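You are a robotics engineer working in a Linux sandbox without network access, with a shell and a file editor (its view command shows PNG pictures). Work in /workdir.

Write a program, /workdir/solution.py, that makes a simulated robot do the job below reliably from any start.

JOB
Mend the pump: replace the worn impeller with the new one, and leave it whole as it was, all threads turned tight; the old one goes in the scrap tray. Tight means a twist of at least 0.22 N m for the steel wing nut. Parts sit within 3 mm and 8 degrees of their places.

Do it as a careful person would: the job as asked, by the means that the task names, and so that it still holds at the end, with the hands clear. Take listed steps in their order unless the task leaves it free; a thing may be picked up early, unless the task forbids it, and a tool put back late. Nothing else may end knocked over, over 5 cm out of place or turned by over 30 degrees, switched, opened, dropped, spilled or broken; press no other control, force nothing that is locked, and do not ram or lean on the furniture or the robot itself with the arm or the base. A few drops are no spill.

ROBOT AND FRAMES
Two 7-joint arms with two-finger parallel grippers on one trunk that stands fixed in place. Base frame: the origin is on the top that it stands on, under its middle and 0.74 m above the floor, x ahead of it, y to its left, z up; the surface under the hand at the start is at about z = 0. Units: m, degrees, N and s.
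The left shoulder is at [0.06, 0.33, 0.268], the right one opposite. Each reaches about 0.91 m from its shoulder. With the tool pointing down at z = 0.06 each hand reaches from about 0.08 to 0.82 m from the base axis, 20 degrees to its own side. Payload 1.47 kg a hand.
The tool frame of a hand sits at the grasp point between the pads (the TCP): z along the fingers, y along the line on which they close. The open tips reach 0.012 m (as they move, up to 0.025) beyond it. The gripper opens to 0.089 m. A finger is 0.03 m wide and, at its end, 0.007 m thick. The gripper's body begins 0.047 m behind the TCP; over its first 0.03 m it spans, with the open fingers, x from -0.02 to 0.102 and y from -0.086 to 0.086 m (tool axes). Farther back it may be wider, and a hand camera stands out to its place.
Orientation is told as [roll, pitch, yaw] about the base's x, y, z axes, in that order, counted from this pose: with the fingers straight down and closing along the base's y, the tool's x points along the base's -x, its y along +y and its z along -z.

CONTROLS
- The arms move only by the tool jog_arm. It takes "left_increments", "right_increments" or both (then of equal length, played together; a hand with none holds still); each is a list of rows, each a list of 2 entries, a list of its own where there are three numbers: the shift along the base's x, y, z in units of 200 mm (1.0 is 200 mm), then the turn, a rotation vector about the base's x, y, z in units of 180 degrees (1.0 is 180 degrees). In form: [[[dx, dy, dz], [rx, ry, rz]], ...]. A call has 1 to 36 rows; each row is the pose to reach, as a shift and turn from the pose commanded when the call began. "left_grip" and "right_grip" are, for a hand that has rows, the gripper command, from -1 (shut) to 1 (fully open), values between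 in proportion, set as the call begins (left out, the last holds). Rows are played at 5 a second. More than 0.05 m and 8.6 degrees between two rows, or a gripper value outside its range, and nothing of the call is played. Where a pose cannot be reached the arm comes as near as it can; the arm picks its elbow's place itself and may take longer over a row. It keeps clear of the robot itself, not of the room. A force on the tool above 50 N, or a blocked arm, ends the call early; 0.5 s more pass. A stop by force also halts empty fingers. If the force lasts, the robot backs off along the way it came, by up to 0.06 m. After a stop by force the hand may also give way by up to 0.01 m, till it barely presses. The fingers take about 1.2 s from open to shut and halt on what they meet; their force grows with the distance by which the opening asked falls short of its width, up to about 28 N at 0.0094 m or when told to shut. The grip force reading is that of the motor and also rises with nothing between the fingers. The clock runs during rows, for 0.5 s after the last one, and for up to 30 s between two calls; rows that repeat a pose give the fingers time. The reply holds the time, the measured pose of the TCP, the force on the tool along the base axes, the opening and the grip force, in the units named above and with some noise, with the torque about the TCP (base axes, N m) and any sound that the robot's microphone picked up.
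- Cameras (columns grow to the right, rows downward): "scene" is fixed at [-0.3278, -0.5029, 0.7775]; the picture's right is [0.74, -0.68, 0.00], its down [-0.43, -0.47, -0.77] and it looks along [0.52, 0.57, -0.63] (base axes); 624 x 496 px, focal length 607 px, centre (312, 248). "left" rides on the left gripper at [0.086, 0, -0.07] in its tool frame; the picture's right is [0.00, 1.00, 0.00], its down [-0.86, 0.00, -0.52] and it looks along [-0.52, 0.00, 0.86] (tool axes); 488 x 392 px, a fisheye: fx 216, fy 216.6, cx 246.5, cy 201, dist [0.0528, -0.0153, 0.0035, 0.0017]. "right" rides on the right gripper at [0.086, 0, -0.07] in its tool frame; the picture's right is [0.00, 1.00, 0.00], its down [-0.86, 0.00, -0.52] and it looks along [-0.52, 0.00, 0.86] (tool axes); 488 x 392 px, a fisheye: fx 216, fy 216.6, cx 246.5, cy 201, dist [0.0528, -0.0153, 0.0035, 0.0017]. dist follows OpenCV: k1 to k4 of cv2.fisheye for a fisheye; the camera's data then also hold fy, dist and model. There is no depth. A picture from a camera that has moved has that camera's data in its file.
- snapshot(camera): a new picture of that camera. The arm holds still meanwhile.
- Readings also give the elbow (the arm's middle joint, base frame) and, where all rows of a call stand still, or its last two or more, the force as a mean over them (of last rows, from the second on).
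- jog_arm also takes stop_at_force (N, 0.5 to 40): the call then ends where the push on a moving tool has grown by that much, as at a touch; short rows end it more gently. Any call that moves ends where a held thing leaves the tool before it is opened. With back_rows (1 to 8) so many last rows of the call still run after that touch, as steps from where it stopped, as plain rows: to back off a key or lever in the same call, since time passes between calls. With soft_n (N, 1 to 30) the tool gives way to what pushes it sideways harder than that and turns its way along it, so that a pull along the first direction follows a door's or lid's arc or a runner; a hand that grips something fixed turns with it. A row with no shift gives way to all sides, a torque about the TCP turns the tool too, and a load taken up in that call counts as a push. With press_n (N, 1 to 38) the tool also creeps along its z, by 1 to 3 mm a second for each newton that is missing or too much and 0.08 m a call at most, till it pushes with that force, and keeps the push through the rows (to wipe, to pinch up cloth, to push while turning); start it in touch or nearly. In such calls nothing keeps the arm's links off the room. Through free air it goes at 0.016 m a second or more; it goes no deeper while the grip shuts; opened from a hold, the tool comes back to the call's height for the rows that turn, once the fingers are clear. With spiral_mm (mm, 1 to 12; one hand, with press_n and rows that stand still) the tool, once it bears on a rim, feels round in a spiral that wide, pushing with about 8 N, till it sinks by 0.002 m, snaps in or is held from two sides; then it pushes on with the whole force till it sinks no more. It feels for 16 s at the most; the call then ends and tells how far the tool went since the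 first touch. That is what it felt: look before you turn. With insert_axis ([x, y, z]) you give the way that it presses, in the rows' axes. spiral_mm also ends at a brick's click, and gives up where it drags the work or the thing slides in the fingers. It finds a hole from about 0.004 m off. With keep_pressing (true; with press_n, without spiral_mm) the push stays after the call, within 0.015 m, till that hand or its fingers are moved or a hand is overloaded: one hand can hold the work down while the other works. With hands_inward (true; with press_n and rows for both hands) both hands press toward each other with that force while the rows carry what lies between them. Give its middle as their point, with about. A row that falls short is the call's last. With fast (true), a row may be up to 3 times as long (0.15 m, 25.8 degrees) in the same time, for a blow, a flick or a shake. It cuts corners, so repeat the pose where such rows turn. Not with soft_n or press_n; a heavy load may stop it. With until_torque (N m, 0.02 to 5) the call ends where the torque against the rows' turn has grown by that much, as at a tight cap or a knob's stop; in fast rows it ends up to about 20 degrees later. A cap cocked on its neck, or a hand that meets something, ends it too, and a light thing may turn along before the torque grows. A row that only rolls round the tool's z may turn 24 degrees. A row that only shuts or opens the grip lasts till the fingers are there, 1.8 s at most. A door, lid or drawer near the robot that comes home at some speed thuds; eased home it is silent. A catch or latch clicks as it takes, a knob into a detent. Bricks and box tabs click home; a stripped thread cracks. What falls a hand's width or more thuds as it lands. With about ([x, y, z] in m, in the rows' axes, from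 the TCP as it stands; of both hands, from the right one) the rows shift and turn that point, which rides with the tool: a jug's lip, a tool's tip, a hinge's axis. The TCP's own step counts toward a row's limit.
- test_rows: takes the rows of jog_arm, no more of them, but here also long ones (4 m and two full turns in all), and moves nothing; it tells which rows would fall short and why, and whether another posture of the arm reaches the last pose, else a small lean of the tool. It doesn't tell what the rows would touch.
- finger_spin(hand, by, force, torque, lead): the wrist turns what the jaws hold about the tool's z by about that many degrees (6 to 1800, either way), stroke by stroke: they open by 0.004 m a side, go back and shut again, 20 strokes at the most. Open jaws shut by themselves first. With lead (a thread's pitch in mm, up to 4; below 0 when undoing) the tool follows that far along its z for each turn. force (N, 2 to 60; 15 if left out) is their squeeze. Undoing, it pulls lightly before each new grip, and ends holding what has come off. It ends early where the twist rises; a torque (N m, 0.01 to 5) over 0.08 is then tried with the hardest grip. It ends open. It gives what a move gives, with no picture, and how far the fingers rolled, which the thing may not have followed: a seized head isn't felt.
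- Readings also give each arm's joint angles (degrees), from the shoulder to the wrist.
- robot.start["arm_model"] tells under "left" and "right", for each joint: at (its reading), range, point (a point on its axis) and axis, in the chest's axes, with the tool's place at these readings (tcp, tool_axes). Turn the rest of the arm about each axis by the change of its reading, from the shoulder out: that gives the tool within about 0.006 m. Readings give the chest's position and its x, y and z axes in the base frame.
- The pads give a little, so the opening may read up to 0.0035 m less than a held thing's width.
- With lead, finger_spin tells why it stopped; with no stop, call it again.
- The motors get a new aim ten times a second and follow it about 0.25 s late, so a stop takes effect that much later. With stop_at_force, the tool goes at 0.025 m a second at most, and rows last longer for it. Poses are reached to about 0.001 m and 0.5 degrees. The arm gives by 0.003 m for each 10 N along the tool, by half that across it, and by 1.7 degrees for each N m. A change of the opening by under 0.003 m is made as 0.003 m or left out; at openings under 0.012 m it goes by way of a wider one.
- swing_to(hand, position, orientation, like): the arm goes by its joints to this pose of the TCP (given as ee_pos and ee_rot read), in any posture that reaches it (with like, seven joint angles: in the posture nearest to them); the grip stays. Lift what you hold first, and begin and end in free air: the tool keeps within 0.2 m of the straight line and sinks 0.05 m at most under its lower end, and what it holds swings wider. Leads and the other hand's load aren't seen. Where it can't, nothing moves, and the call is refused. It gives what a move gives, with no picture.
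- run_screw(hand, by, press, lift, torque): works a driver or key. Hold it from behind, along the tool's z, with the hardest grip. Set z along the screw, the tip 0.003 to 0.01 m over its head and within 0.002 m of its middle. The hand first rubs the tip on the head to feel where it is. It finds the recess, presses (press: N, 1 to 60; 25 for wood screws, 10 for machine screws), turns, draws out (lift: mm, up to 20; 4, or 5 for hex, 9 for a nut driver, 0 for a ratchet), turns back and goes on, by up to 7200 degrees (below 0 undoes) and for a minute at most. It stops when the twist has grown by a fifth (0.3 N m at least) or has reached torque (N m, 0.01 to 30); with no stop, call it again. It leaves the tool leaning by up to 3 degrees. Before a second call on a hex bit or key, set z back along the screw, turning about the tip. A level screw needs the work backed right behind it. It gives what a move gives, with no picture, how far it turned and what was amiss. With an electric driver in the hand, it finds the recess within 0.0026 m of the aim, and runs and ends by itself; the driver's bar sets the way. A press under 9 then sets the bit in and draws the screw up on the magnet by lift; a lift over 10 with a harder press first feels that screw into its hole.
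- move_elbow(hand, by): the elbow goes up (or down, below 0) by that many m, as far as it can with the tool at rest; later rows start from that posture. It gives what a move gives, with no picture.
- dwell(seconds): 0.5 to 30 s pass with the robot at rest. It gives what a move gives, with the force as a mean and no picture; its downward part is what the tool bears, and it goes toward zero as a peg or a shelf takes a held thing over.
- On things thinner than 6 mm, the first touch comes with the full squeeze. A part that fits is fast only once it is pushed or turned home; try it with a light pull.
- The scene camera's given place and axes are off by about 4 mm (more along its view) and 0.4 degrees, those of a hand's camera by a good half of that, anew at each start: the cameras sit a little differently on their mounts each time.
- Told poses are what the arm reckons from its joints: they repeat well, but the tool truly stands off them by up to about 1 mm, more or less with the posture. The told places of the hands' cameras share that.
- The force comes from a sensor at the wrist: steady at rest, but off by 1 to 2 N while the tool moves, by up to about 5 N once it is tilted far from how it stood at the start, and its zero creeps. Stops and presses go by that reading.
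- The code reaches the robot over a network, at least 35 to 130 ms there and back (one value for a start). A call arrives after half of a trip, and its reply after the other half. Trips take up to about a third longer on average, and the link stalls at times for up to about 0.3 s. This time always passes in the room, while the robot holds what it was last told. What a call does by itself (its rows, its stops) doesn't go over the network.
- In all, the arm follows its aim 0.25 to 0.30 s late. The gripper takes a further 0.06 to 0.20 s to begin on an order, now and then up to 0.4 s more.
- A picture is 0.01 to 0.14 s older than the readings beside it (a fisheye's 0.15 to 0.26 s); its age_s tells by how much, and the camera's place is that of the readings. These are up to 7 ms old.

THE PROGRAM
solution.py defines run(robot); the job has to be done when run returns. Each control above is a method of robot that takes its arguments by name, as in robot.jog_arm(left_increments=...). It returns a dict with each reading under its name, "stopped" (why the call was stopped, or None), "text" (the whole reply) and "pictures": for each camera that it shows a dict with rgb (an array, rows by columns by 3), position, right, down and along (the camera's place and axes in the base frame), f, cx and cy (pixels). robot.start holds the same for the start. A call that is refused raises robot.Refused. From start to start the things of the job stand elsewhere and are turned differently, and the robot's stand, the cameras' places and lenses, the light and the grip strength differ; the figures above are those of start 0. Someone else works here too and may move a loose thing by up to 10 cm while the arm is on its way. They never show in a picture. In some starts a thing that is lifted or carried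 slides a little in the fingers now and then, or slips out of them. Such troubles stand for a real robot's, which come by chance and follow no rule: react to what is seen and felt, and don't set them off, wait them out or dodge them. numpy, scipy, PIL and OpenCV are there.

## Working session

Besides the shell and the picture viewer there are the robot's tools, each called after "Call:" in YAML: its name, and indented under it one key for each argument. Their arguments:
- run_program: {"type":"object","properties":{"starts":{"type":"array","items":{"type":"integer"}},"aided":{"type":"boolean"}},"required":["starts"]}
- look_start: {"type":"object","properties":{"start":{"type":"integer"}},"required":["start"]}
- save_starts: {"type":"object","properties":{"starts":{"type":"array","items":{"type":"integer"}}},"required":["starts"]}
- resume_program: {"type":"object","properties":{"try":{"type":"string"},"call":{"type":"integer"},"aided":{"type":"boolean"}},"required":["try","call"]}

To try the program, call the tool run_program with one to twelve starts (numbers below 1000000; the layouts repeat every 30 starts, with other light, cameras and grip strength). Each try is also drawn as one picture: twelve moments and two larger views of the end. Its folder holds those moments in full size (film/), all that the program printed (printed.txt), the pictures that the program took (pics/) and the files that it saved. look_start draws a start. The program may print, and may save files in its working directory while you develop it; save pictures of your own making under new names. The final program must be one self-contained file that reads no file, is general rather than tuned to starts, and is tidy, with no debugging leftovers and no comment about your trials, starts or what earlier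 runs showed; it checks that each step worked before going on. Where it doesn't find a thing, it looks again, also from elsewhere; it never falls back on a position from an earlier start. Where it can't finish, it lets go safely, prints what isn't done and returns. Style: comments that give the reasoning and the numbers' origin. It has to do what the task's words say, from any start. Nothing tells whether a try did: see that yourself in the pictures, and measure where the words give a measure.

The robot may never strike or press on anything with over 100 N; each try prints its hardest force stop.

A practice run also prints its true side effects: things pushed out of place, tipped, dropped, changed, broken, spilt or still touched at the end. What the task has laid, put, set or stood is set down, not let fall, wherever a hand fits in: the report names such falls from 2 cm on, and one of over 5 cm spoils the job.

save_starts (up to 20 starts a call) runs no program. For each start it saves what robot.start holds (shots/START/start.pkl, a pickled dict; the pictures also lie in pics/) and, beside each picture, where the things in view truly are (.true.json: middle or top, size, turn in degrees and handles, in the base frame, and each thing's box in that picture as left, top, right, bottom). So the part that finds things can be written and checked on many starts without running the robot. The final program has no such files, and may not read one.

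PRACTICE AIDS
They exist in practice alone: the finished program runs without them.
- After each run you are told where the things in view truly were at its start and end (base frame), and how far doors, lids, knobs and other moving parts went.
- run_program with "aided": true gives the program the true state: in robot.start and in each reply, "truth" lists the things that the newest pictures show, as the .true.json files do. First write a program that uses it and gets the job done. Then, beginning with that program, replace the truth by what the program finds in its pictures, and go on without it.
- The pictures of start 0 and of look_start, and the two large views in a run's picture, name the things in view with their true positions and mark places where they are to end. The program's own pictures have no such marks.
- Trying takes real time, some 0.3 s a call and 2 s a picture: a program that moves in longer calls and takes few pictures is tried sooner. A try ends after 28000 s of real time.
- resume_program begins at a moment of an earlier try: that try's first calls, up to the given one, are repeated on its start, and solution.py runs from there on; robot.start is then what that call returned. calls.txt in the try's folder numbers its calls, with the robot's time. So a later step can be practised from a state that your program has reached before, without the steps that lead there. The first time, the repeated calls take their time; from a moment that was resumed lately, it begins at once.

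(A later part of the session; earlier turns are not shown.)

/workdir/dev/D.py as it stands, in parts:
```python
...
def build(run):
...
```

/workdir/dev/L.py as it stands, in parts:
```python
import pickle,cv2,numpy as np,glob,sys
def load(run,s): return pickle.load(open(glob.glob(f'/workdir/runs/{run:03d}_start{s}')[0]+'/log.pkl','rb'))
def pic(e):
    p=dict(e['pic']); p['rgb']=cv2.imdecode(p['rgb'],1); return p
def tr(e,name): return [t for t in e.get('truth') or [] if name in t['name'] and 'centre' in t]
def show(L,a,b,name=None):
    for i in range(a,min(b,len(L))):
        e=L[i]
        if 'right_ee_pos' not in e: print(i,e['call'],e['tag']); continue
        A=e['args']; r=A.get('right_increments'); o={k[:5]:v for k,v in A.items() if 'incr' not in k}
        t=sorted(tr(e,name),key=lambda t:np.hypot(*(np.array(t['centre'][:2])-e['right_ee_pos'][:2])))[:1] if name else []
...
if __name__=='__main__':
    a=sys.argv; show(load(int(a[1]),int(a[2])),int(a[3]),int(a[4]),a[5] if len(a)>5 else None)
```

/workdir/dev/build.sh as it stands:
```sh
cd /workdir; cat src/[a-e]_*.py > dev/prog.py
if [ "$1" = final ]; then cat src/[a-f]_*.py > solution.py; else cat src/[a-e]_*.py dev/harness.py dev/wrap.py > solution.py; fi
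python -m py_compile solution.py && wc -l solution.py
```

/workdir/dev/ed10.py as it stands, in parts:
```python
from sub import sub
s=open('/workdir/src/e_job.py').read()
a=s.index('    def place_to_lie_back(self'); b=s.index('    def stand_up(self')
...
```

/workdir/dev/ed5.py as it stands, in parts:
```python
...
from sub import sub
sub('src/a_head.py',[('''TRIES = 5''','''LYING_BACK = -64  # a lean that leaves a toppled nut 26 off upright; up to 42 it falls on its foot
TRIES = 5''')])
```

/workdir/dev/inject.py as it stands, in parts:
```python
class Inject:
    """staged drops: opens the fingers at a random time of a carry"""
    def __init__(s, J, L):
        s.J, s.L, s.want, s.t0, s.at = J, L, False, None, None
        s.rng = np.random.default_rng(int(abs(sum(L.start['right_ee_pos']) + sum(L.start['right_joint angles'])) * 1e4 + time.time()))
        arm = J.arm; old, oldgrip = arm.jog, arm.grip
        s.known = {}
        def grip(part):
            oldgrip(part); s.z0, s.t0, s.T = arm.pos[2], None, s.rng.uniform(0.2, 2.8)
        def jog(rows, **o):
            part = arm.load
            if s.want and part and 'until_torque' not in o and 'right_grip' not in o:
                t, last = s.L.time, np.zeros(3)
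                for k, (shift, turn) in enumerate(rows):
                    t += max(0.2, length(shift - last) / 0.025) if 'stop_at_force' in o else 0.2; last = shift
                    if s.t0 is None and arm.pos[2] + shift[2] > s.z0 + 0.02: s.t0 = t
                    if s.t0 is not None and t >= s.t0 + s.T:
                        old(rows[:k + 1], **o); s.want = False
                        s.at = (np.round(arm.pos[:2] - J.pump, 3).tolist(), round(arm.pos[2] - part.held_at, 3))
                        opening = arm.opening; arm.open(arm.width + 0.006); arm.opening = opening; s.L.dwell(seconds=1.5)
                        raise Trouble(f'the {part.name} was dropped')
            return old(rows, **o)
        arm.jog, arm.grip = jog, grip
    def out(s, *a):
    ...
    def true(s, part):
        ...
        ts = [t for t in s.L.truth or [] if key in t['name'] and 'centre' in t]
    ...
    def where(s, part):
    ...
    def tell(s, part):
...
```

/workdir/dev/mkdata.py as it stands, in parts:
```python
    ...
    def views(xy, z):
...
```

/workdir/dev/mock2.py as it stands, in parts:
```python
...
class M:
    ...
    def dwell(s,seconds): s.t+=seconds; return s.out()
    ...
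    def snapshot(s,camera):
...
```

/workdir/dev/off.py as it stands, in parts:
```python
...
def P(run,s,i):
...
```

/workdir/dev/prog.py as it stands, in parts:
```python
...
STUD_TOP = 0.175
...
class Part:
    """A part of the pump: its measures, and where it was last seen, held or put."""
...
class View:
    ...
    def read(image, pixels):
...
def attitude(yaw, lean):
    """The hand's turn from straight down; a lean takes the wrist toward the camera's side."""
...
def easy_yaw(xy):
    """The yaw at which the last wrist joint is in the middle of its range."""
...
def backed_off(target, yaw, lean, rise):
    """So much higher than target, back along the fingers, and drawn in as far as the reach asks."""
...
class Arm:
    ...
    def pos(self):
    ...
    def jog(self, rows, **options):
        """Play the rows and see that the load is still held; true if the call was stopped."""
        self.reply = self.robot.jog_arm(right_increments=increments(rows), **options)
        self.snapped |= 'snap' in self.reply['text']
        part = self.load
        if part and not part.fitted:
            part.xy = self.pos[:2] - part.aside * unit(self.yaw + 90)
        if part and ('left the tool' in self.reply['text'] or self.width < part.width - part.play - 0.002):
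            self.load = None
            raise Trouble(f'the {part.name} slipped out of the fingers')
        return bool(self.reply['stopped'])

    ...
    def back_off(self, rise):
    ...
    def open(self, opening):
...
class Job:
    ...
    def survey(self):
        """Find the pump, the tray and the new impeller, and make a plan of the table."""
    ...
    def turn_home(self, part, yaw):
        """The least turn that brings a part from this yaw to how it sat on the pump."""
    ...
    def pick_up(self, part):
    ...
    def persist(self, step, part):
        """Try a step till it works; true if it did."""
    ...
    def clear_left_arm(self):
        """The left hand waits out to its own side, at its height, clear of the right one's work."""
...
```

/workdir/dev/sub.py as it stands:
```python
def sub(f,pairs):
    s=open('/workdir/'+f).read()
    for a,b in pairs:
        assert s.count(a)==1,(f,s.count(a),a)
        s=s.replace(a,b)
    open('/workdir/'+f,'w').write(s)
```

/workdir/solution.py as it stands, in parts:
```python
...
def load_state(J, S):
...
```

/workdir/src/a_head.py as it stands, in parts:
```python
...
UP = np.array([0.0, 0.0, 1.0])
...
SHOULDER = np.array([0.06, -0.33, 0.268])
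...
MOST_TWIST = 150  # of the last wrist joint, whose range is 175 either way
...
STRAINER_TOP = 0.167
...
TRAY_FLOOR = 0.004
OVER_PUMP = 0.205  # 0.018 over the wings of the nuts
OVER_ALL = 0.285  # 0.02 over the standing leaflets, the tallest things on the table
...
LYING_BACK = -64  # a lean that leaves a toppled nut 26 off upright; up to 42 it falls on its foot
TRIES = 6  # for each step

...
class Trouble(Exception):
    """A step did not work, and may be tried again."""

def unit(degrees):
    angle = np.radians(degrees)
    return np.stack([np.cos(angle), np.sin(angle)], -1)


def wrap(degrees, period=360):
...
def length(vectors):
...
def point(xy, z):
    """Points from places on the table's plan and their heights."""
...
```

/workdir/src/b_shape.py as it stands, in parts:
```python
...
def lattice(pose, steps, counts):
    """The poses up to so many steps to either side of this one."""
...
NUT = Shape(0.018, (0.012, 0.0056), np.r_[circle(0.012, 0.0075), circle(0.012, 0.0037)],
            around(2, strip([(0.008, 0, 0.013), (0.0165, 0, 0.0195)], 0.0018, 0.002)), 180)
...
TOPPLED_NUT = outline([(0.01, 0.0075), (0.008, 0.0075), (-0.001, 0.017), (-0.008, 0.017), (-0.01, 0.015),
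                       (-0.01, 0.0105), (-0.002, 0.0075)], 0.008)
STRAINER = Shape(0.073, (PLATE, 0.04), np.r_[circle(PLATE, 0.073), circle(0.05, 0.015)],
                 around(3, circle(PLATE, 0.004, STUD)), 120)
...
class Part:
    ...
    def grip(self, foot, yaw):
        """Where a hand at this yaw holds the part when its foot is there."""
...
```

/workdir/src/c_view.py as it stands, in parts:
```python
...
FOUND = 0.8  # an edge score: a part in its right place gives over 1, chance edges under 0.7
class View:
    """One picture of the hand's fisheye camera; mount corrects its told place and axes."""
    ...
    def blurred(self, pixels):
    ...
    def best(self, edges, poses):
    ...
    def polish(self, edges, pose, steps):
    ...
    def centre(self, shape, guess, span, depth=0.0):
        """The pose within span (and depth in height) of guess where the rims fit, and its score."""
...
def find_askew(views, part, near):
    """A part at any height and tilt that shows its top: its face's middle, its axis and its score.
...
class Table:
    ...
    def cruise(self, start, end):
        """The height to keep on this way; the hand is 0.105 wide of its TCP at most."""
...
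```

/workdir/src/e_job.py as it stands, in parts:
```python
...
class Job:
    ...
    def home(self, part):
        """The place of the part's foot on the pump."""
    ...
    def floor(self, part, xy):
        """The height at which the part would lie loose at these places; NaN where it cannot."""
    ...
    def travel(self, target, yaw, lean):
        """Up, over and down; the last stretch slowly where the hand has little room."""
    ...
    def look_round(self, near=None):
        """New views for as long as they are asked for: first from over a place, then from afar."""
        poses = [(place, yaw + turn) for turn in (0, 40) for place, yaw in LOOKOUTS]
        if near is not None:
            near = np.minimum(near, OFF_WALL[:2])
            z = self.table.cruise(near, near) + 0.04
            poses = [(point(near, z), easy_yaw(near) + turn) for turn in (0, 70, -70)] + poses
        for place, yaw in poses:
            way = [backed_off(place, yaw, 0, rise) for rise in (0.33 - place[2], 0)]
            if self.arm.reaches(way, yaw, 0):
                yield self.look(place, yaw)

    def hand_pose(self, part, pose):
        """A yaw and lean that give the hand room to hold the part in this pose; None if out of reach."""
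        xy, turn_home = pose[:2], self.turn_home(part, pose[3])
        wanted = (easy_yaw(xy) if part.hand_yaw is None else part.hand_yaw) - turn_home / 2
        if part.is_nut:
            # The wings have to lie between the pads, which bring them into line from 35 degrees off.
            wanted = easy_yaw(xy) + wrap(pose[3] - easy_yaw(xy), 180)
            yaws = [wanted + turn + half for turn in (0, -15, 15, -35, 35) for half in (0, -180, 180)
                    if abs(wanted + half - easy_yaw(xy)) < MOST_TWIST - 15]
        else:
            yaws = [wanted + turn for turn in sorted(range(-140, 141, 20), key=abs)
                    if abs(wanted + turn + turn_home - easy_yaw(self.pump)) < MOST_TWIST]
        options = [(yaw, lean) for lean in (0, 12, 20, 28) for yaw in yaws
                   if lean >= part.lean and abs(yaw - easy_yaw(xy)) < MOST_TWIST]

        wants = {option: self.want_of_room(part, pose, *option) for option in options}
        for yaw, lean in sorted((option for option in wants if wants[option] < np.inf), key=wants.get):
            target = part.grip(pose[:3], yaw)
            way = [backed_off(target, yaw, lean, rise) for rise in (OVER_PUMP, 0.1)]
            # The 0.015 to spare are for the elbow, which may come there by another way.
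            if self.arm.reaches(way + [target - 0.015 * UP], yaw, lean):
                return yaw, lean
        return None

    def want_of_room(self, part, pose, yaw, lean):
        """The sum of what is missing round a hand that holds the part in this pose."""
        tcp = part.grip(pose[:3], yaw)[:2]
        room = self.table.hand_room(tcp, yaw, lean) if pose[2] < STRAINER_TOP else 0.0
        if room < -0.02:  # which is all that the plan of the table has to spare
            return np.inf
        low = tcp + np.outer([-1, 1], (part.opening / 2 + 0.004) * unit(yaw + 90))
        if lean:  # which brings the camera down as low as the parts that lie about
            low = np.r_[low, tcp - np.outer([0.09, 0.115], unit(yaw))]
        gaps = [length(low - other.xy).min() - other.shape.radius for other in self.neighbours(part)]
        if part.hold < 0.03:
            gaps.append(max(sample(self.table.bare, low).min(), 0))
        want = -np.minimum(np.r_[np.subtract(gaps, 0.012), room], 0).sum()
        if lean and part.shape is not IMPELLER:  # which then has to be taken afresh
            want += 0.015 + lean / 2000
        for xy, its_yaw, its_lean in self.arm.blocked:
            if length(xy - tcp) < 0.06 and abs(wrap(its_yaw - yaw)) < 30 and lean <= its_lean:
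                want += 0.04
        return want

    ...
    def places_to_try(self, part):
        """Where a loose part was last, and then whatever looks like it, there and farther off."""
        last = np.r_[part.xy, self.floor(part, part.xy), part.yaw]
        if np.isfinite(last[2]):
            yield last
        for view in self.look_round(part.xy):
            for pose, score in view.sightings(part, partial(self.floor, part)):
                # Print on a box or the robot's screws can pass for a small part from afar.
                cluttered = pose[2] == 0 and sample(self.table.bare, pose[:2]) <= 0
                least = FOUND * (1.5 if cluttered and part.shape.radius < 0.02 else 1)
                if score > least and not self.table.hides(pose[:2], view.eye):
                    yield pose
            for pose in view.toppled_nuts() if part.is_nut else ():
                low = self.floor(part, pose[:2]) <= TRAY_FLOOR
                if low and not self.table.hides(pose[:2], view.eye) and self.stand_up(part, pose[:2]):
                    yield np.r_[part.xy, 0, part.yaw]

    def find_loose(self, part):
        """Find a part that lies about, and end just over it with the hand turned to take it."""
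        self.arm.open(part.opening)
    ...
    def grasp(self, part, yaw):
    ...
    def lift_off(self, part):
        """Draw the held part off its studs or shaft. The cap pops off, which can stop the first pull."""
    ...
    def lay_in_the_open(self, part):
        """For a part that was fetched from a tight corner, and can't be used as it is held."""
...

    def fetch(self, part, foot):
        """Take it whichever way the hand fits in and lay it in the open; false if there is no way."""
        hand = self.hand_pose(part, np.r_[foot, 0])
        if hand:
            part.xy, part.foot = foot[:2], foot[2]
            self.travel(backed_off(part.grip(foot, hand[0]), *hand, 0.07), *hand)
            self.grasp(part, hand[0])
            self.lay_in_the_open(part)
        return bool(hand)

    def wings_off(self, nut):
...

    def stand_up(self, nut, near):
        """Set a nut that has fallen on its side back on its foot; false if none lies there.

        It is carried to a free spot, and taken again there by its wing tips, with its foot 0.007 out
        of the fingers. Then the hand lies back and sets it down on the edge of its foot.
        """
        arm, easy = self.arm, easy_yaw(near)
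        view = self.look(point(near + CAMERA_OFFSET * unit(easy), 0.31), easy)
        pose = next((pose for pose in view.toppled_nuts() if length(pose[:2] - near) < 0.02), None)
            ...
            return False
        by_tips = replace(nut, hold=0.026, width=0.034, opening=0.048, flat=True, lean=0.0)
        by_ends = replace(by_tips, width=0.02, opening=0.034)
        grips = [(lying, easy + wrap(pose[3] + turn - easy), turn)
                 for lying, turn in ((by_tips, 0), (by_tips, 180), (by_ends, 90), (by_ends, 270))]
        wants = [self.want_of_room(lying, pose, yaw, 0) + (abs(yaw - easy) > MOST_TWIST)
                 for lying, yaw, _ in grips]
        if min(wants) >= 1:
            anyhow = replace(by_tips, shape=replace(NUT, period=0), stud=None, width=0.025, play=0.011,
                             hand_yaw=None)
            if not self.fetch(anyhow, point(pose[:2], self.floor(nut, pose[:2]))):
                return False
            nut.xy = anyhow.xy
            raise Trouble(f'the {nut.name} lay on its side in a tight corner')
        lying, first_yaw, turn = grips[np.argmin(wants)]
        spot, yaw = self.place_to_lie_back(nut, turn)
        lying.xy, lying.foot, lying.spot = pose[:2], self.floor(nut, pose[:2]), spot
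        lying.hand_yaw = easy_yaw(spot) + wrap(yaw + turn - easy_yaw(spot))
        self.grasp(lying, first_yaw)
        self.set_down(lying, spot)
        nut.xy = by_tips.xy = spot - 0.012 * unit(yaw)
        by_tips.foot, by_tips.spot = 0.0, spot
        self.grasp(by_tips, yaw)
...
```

```bash
cd /workdir; python - <<'E'
import sys; sys.path.insert(0,'dev')
from sub import sub
sub('src/e_job.py',[
('''        options = [(yaw, lean) for lean in (0, 12, 20, 28) for yaw in yaws
                   if lean >= part.lean and abs(yaw - easy_yaw(xy)) < MOST_TWIST]

        wants = {option: self.want_of_room(part, pose, *option) for option in options}
''','''        return self.roomiest(part, pose, {(yaw, lean): 0 for lean in (0, 12, 20, 28) for yaw in yaws
                                          if lean >= part.lean and abs(yaw - easy_yaw(xy)) < MOST_TWIST})

    def roomiest(self, part, pose, drawbacks):
        """The best in reach of these yaws and leans, each of which comes with a drawback of its own."""
        wants = {hand: drawbacks[hand] + self.want_of_room(part, pose, *hand) for hand in drawbacks}
'''),
("sorted((option for option in wants if wants[option] < np.inf), key=wants.get)","sorted((hand for hand in wants if wants[hand] < np.inf), key=wants.get)"),
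("if pose[2] < STRAINER_TOP else 0.0","if pose[2] < ON_PUMP else 0.0"),
("""        if part.hold < 0.03:
""","""        gaps += [length(low - self.home(nut)[:2]).min() - 0.006 for nut in self.nuts]
        if part.hold < 0.03:
"""),
("z = self.table.cruise(near, near) + 0.04\n","z = max(self.table.cruise(near, near) + 0.04, 0.27)  # clear of a housing on the studs\n"),
("""        for view in self.look_round(part.xy):
            for pose, score""","""        views = []
        for view in self.look_round(part.xy):
            views.append(view)
            for pose, score"""),
("""                    yield np.r_[part.xy, 0, part.yaw]
""","""                    yield np.r_[part.xy, 0, part.yaw]
            if len(views) == 3:
                (self.clear_plate if part.is_nut else self.lay_level)(part, views)
"""),
('''    def fetch(self, part, foot):
        """Take it whichever way the hand fits in and lay it in the open; false if there is no way."""
        hand = self.hand_pose(part, np.r_[foot, 0])
        if hand:
            part.xy, part.foot = foot[:2], foot[2]
            self.travel(backed_off(part.grip(foot, hand[0]), *hand, 0.07), *hand)
            self.grasp(part, hand[0])
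            self.lay_in_the_open(part)
        return bool(hand)
''','''    def fetch(self, part, foot, yaw, lean):
        """Take a part that has fallen awkwardly, and lift it well over the pump."""
        part.xy, part.foot = foot[:2], foot[2]
        self.travel(backed_off(part.grip(foot, yaw), yaw, lean, 0.07), yaw, lean)
        self.grasp(part, yaw)
        if foot[2] > ON_PUMP:
            self.lift_off(part)
        self.arm.back_off(OVER_PUMP + 0.03 + part.hold - self.arm.pos[2])

    def lay_level(self, part, views):
        """If the part has fallen onto something, take it along its own axis and lay it on the table."""
        face, axis, score = find_askew(views, part, part.xy)
        if score < 1.15 * FOUND or axis[2] < np.cos(np.radians(33)):
            return
        foot = face + (part.hold - part.shape.face[0]) * axis - part.hold * UP
        if length(foot[:2] - self.pump) < 0.04 and foot[2] < ON_PUMP:
            return  # the motor's flange is as wide as the strainer
        drawbacks = {}
        for yaw in easy_yaw(foot) + sorted(range(-140, 141, 10), key=abs):
            along, across = np.degrees(np.arcsin(unit([yaw, yaw + 90]) @ axis[:2]))
            drawbacks[yaw, -4.0 * round(along / 4)] = 0.004 * max(abs(across) - 2, 0)
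        hand = self.roomiest(part, foot, drawbacks)
        if hand:
            self.fetch(part, foot, *hand)
            part.lean = 0.0
            self.lay_in_the_open(part)
            raise Trouble(f'the {part.name} lay askew')
'''),
('''            anyhow = replace(by_tips, shape=replace(NUT, period=0), stud=None, width=0.025, play=0.011,
                             hand_yaw=None)
            if not self.fetch(anyhow, point(pose[:2], self.floor(nut, pose[:2]))):
                return False
            nut.xy = anyhow.xy
            raise Trouble(f'the {nut.name} lay on its side in a tight corner')
''','''            self.bring_out(nut, point(pose[:2], self.floor(nut, pose[:2])))
            return False
'''),
('''    def stand_up(self, nut, near):''','''    def bring_out(self, nut, place):
        """Take a nut that lies on its side whichever way the hand fits in, and lay it in the open."""
        anyhow = replace(nut, shape=replace(NUT, period=0), stud=None, hold=0.026, width=0.025, play=0.011,
                         opening=0.048, flat=True, hand_yaw=None, lean=0.0)
        hand = self.hand_pose(anyhow, np.r_[place, 0])
        if hand:
            try:
                self.fetch(anyhow, place, *hand)
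                self.lay_in_the_open(anyhow)
            finally:
                nut.xy = anyhow.xy
            raise Trouble(f'the {nut.name} lay on its side in a tight corner')

    def clear_plate(self, nut, views):
        """See to a nut on its side on the strainer, where its colour doesn't tell it from the ground."""
        steps = np.array([0.0015, 0.0015, 0, 12])
        poses = lattice((*self.pump, STRAINER_TOP, 0), steps, (48, 48, 0, 15))
        poses = poses[self.floor(nut, poses[:, :2]) == STRAINER_TOP]
        for view in views if len(poses) else ():
            pose, _ = view.polish(TOPPLED_NUT, view.blurred(1).best(TOPPLED_NUT, poses), steps)
            if np.mean([each.polish(TOPPLED_NUT, pose, 2 * steps)[1] for each in views]) > 1.2 * FOUND:
                self.bring_out(nut, pose[:3])

    def stand_up(self, nut, near):'''),
])
sub('src/a_head.py',[("OVER_PUMP = 0.205","ON_PUMP = 0.09  # a part's foot is higher than this if it lies on the pump\nOVER_PUMP = 0.205"),("TRIES = 6 ","TRIES = 8 "),
("def unit(degrees):\n    angle = np.radians(degrees)","def unit(degrees):\n    angle = np.radians(degrees)")])
E
awk 'length>105{print FILENAME": "FNR}' src/*.py
cat > dev/cp.py <<'E'
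from off import *
class R: 
    start={}; Refused=Exception
J=Job(R()); views=[View(P(46,66,i),np.zeros(6)) for i in (786,790,797)]
J.pump=np.array([0.175,0.051]); 
for v in views:
    p,s=v.centre(STRAINER,np.r_[J.pump,0.139,0],0.01); print(p,s)
steps = np.array([0.0015, 0.0015, 0, 12])
poses = lattice((*J.pump, STRAINER_TOP, 0), steps, (48, 48, 0, 15)); r=length(poses[:,:2]-J.pump); poses=poses[(r<0.073)&(r>0.025)]
for view in views:
    pose, s = view.polish(TOPPLED_NUT, view.blurred(1).best(TOPPLED_NUT, poses), steps)
    print(pose,length(pose[:2]-J.pump),s,[each.polish(TOPPLED_NUT, pose, 2 * steps)[1] for each in views])
E
cd dev; time python cp.py
```

```text
src/d_arm.py: 78
src/e_job.py: 533
[0.17453892 0.05335808 0.139      0.        ] 1.0904336427849852
[0.17281901 0.05223589 0.139      0.        ] 1.5582826214468932
[0.17631269 0.05177217 0.139      0.        ] 1.4464582169014106
[ 0.2335   0.04908  0.167   36.     ] 0.05853149921196278 0.6960846003963673 [np.float64(0.6960846003963673), np.float64(0.6919970291804236), np.float64(0.5367984638071331)]
[ 1.6207e-01  2.7180e-02  1.6700e-01 -7.9440e+01] 0.027103086540097233 0.6691092664974719 [np.float64(0.44584689043489223), np.float64(0.6691092664974719), np.float64(0.2533606380840505)]
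[2.3362e-01 3.7050e-02 1.6700e-01 8.5440e+01] 0.06025700706141984 0.6074561233114234 [np.float64(0.6011699435929873), np.float64(0.24542924162129426), np.float64(0.6074561233114234)]
real	0m22.437s
user	0m14.594s
sys	0m0.655s
```

```bash
cd /workdir; python - <<'E'
import sys; sys.path.insert(0,'dev')
from sub import sub
sub('src/e_job.py',[('''        anyhow = replace(nut, shape=replace(NUT, period=0), stud=None, hold=0.026, width=0.025, play=0.011,
                         opening=0.048, flat=True, hand_yaw=None, lean=0.0)
''','''        anyhow = Part(nut.name, replace(NUT, period=0), nut.colour, nut.seat, nut.clear, 0.026, 0.025,
                      0.048, play=0.011, flat=True, fitted=False)
'''),('''            try:
                self.fetch(anyhow, place, *hand)
                self.lay_in_the_open(anyhow)
            finally:
                nut.xy = anyhow.xy
''','''            self.fetch(anyhow, place, *hand)
            self.lay_in_the_open(anyhow)
            nut.xy = anyhow.xy
''')])
sub('src/d_arm.py',[("""        if part and ('left the tool' in self.reply['text'] or self.width < part.width - part.play - 0.002):
""","""        too_narrow = part and self.width < part.width - part.play - 0.002
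        if too_narrow or part and 'left the tool' in self.reply['text']:
""")])
sub('dev/inject.py',[("s.rng.uniform(0.2, 2.8)","s.rng.uniform(0.2, 2.8); s.near = s.rng.random() < s.p_near"),
("        s.known = {}\n","        s.p_near = 0.75\n"),
("""                    if s.t0 is not None and t >= s.t0 + s.T:
                        old(rows[:k + 1], **o); s.want = False
""","""                    if s.t0 is not None and (length(shift[:2]) > 0.012 if s.near else t >= s.t0 + s.T):
                        f = s.rng.uniform(0.07, 0.7) if s.near else 1
                        old(rows[:k] + [(shift * f, turn * f)], **o); s.want = False
""")])
E
cat > dev/mkdata.py <<'E'
"""staged drops of every part, with the program's own recovery"""
import subprocess
subprocess.run(['sh','/workdir/dev/build.sh'])
src=open('/workdir/solution.py').read()+open('/workdir/dev/inject.py').read()+r'''
def experiment(J, L):
    arm = J.arm; I = Inject(J, L); out = I.out; end = time.time() + 62 * 60
    J.todo = []
    globals()['print'] = lambda *a: out('     ', *a)
    if 'STATE' in globals(): load_state(J, STATE)
    else:
        J.clear_left_arm()
        if not J.persist(lambda _: J.survey(), None): return
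    globals()['TRIES'] = 5
    ask = find_askew
    def logged(views, part, near):
        t0 = time.time(); r = ask(views, part, near)
        out('      askew', r[0] is not None and (np.round(r[0] - point(J.pump, 0), 3), np.round(r[1], 2)), round(r[2], 2), I.tell(part), '%.0fs' % (time.time() - t0)); return r
    globals()['find_askew'] = logged
    lr = J.look_round
    def look_round(near=None):
        for k, v in enumerate(lr(near)):
            yield v
            if k >= 4: return
    J.look_round = look_round
    def quiet(f, *a):
        try: f(*a); return True
        except (Trouble, L.Refused) as t: out('   x', t); return False
    def settle(part):
        t = I.true(part); part.fitted = False; part.lean = 0.0
        if t: part.xy = np.array(t['centre'][:2])
    def away(part):
        (J.lay_aside if part is not J.worn else J.scrap)(part)
    def recover(part):
        """true: laid aside; None: lost but off the pump; false: stuck"""
        L.snapshot(camera='right'); t = I.true(part)
        out('DROP', part.name, I.at, '->', I.tell(part)); L.tag = 'dropped ' + part.name
        if t and not part.is_nut and t['tilt'] > 50 and t['centre'][2] < 0.08:
            out('   skipped'); quiet(J.free_hand); settle(part); return None
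        first = [True]
        def step(p):
            if first: raise Trouble('staged %s' % first.pop())
            away(p)
        J.todo = [('dropped ' + part.name,)]
        r = J.persist(step, part); quiet(J.free_hand); t = I.where(part); out('   RECOVERED' if r else '   FAILED', I.tell(part))
        if r: return True
        settle(part)
        return None if t is None or t['centre'][2] < 0.08 else False
    def late(part):
        J.pick_up(part); yaw = arm.yaw + J.turn_home(part, part.yaw) + I.rng.uniform(-10, 10)
        xy = J.home(part)[:2] + I.rng.uniform(0.003, 0.02) * unit(I.rng.uniform(0, 360))
        if part.is_nut: xy = J.pump + 0.75 * (xy - J.pump)
        z = max(part.clear, STUD_TOP) + I.rng.uniform(0.005, 0.06)
        J.travel(part.grip(point(xy, z), yaw), yaw, part.lean); I.at = ('late', np.round(xy - J.pump, 3).tolist(), round(z, 3))
        o = arm.opening; arm.open(arm.width + 0.006); arm.opening = o; L.dwell(seconds=1.5)
    for part in J.nuts + J.covers + [J.worn]:
        if not part.fitted: continue
        if time.time() > end: break
        J.todo = [('off ' + part.name,)]
        if part in J.nuts[:2]:
            if not J.persist(away, part): break
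            continue
        I.want = True; quiet(away, part)
        if I.want:
            I.want = False; r = J.persist(away, part)
        else: r = recover(part)
        if r and time.time() < end and quiet(late, part): r = recover(part)
        elif r: quiet(J.free_hand)
        if r is False: out('stuck', part.name); break
    quiet(J.withdraw)
'''
import sys,pickle,base64,zlib
if len(sys.argv)>3:
    run,s,idx=sys.argv[1:4]; S=pickle.load(open(f'/workdir/runs/{int(run):03d}_start{s}/states.pkl','rb')); S=S[max(k for k in S if k<=int(idx))]
    src+=f'''
import base64, zlib
STATE = pickle.loads(zlib.decompress(base64.b64decode({base64.b64encode(zlib.compress(pickle.dumps(S)))!r})))
'''
open('/workdir/solution.py','w').write(src); compile(src,'s','exec')
E
cd dev; cat mock2.py | head -30; python -m pyflakes prog.py 2>&1 | head
```

```text
from D import *
import prog as P
from prog import *
import sys, traceback
D=data(19); MM=pickle.load(open('/workdir/dev/m19.pkl','rb'))
st=pickle.load(open('/workdir/shots/0/start.pkl','rb'))
RealView=P.View
class M:
    class Refused(Exception): pass
    def __init__(s,C,new,tray,seed,pslip,pmove):
        s.rng=np.random.default_rng(seed); s.pslip=pslip; s.pmove=pmove
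        s.start=st; s.p=np.array(st['right_ee_pos']); s.yaw=0; s.R=Rotation.identity(); s.w=0.089; s.n=0; s.held=None; s.t=0; s.C=C; s.tray=tray; s.calls=0; s.ev=[]
        s.T=[dict(name=n,shape=sh,xy=np.array(xy,float),z=z,yaw=y,hold=h,w=w,seat=z) for n,sh,xy,z,y,h,w in [('nut',NUT,C+0.062*unit(120*k),0.167,s.rng.uniform(0,180),0.0285,0.0145) for k in range(3)]+[('strainer',STRAINER,C,0.139,0,0.057,0.03),('wear ring',RING,C,0.148,0,0.028,0.0564),('housing',HOUSING,C,0.1,0,0.065,0.0496),('impeller cap',CAP,C,0.139,0,0.0275,0.018),('worn impeller',IMPELLER,C,0.112,10,0.04,0.0212),('new impeller',IMPELLER,new,0,33,0.04,0.0212),('motor',MOTOR,C,0,0,9,0)]]
    def out(s,stop=None,text=''):
        j7=easy_yaw(s.p)-s.yaw; assert abs(j7)<165 or s.t<12,j7
        s.calls+=1
        return dict(right_ee_pos=s.p.tolist(),right_ee_rot=s.R.as_euler('xyz',degrees=True).tolist(),right_grip_width=s.w,right_wrist_force=[0,0,0],stopped=stop,text=text,time=s.t,**{'right_joint angles':[0]*6+[j7]})
    def free(s,t,xy,r):
        for _ in range(200):
            q=xy+r*s.rng.uniform(0.3,1)*unit(s.rng.uniform(0,360))
            if sample(s.table.bare,q)>t['shape'].radius and all(length(q-o['xy'])>o['shape'].radius+t['shape'].radius for o in s.T if o is not t): return q
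            r*=1.01
        return xy if length(xy-s.C)>0.16 else s.C+np.array([0.03,0.24])
    def jog_arm(s,right_increments=None,right_grip=None,**k):
        if not right_increments: return s.out()
        r=np.array(right_increments); assert len(r)<=36; s.t+=0.5+len(r)*0.2; stop=None; text=''
        d=np.diff(np.r_[np.zeros((1,2,3)),r],axis=0); assert (length(d[:,0])*0.2<0.05).all(); assert (length(d[:,1])*180<(24 if abs(d[:,1,:2]).max()==0 else 8.6)).all()
        if right_grip is not None:
            s.t+=1
            if right_grip==-1:
python3.13: No module named pyflakes
```

```bash
cd /workdir/dev; sh build.sh; cat > fk.py <<'E'
from off import *
exec(open('harness.py').read())
class Fake:
    class Refused(Exception): pass
    def __init__(s,w):
        s.p=np.array([0.2,-0.05,0.27]); s.R=attitude(-110,0); s.w=0.05; s.W=w; s.start=s.out()
    def out(s):
        e=s.R.as_euler('xyz',degrees=True)
        return {'right_ee_pos':s.p.tolist(),'right_ee_rot':e.tolist(),'right_grip_width':s.w,'right_wrist_force':[0,0,0],'right_wrist_torque':[0,0,0],'stopped':None,'text':'every row is in reach','right_joint angles':[0]*6+[wrap(easy_yaw(s.p)-e[2])],'right_elbow':SHOULDER+[0,0,.3]}
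    def test_rows(s,**k): return s.out()
    def jog_arm(s,right_increments,right_grip=None,**k):
        r=np.array(right_increments); d=np.diff(np.r_[np.zeros((1,2,3)),r],axis=0); assert (length(d[:,0])*0.2<0.05).all() and (length(d[:,1])*180<24).all()
        s.p=s.p+r[-1,0]*0.2; s.R=Rotation.from_rotvec(r[-1,1]*180,degrees=True)*s.R
        if right_grip is not None: s.w=s.W if right_grip==-1 else (right_grip+1)/2*0.089
        print('  ',np.round(s.p,3),np.round(s.R.as_euler('xyz',degrees=True)),round(s.w,3),k)
        return s.out()
def job(w,idx):
    J=Job(Fake(w)); S=pickle.load(open('/workdir/runs/043_start84/states.pkl','rb')); load_state(J,S[max(k for k in S if k<=idx)]); return J
J=job(0.03,269); J.strainer.fitted=False
ax=Rotation.from_rotvec([10,12,0],degrees=True).apply(UP); print(ax)
find_askew=lambda *a:(np.array([0.18,0.005,0.178]),ax,1.5)
try: J.lay_level(J.strainer,[])
except Trouble as t: print(t,J.strainer.xy)
J=job(0.03,269)
try: J.bring_out(J.nuts[2],np.array([0.165,-0.105,0]))
except Trouble as t: print(t,J.nuts[2].xy)
J=job(0.03,269)
try: J.bring_out(J.nuts[2],np.array([0.175,-0.045,0.167]))
except Trouble as t: print(t,J.nuts[2].xy)
J.clear_plate(J.nuts[2],[View(P(46,66,i),np.zeros(6)) for i in (786,790,797)])
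E
python fk.py; python - <<'E'
s=open('mkdata.py').read()
s=s.replace("        r = J.persist(step, part); quiet(J.free_hand);","""        try: r = J.persist(step, part)
        except Exception: r = False; out(traceback.format_exc()[-700:])
        quiet(J.free_hand);""")
open('mkdata.py','w').write(s)
E
python mkdata.py
```

```text
1550 solution.py
1550 solution.pyTraceback (most recent call last):
  File "/workdir/dev/fk.py", line 19, in <module>
    J=job(0.03,269); J.strainer.fitted=False
  File "/workdir/dev/fk.py", line 18, in job
    J=Job(Fake(w)); S=pickle.load(open('/workdir/runs/043_start84/states.pkl','rb')); load_state(J,S[max(k for k in S if k<=idx)]); return J
                                                                                      ^^^^^^^^^^
NameError: name 'load_state' is not defined
```

```bash
cd /workdir/dev; sed -i "s/exec(open('harness.py').read())/exec(open('wrap.py').read())/" fk.py; python fk.py
```

```text
[ 0.20685465 -0.17237887  0.96306629]
   [ 0.227 -0.194  0.23 ] [  0. -28. 125.] 0.05 {}
   [ 0.186 -0.135  0.096] [  0. -28. 125.] 0.05 {}
   [ 0.179 -0.125  0.074] [  0. -28. 125.] 0.05 {}
   [ 0.165 -0.105  0.029] [  0. -28. 125.] 0.05 {'stop_at_force': 5}
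   [ 0.165 -0.105  0.022] [  0. -28. 125.] 0.05 {'stop_at_force': 2.5}
   [ 0.165 -0.105  0.022] [  0. -28. 125.] 0.03 {}
   [ 0.238 -0.209  0.261] [  0. -28. 125.] 0.03 {}
   [0.206 0.19  0.234] [  -0.  -28. -107.] 0.03 {}
   [0.21  0.21  0.094] [   0.  -28. -107.] 0.03 {}
   [0.21  0.21  0.041] [   0.  -28. -107.] 0.03 {'stop_at_force': 4}
   [0.21  0.21  0.024] [   0.  -28. -107.] 0.03 {'stop_at_force': 2.5}
   [0.21  0.21  0.024] [   0.  -28. -107.] 0.048 {}
   [0.215 0.226 0.069] [  -0.  -28. -107.] 0.048 {}
the third wing nut lay on its side in a tight corner [0.21 0.21]
   [ 0.175 -0.045  0.263] [   0.    0. -112.] 0.05 {}
   [ 0.175 -0.045  0.238] [   0.    0. -112.] 0.05 {}
   [ 0.175 -0.045  0.193] [   0.    0. -112.] 0.05 {'stop_at_force': 5}
   [ 0.175 -0.045  0.186] [   0.    0. -112.] 0.05 {'stop_at_force': 2.5}
   [ 0.175 -0.045  0.186] [   0.    0. -112.] 0.03 {}
   [ 0.175 -0.045  0.209] [   0.    0. -112.] 0.03 {'stop_at_force': 20}
   [ 0.175 -0.045  0.261] [   0.    0. -112.] 0.03 {}
   [0.21  0.21  0.231] [   0.    0. -107.] 0.03 {}
   [0.21  0.21  0.091] [   0.    0. -107.] 0.03 {}
   [0.21  0.21  0.038] [   0.    0. -107.] 0.03 {'stop_at_force': 4}
   [0.21  0.21  0.021] [   0.    0. -107.] 0.03 {'stop_at_force': 2.5}
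   [0.21  0.21  0.021] [   0.    0. -107.] 0.048 {}
   [0.21  0.21  0.066] [   0.    0. -107.] 0.048 {}
the third wing nut lay on its side in a tight corner [0.21 0.21]
```

```bash
cd /workdir/dev; sed -i "s/^find_askew=/import off; off.find_askew=/" fk.py; python fk.py | head -16; python mkdata.py
```

```text
[ 0.20685465 -0.17237887  0.96306629]
   [0.186 0.    0.276] [ -0.  16. -41.] 0.05 {}
   [0.186 0.    0.254] [  0.  16. -41.] 0.05 {}
   [0.186 0.    0.209] [  0.  16. -41.] 0.05 {'stop_at_force': 5}
   [0.186 0.    0.209] [  0.  16. -41.] 0.03 {}
   [0.186 0.    0.219] [  0.  16. -41.] 0.03 {'stop_at_force': 20}
   [0.186 0.    0.292] [  0.  16. -41.] 0.03 {}
1550 solution.py
Traceback (most recent call last):
  File "/workdir/dev/fk.py", line 22, in <module>
    try: J.lay_level(J.strainer,[])
         ~~~~~~~~~~~^^^^^^^^^^^^^^^
  File "<string>", line 1087, in lay_level
  File "<string>", line 1056, in lay_in_the_open
  File "<string>", line 765, in hand_pose
  File "<string>", line 970, in turn_home
TypeError: unsupported operand type(s) for +: 'float' and 'NoneType'
```

```bash
cd /workdir/dev; sed -i "s/J.strainer.fitted=False/J.strainer.fitted=False; J.strainer.home_yaw=0/" fk.py; python fk.py | sed -n 8,16p; python mkdata.py
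```

```text
   [0.21  0.21  0.262] [  -0.    0. -101.] 0.03 {}
   [0.21  0.21  0.122] [   0.    0. -101.] 0.03 {}
   [0.21  0.21  0.069] [   0.    0. -101.] 0.03 {'stop_at_force': 4}
   [0.21  0.21  0.052] [   0.    0. -101.] 0.03 {'stop_at_force': 2.5}
   [0.21  0.21  0.052] [   0.    0. -101.] 0.05 {}
   [0.21  0.21  0.097] [  -0.   -0. -101.] 0.05 {}
the strainer lay askew [0.21 0.21]
   [ 0.227 -0.194  0.23 ] [  0. -28. 125.] 0.05 {}
   [ 0.186 -0.135  0.096] [  0. -28. 125.] 0.05 {}
1550 solution.py
```

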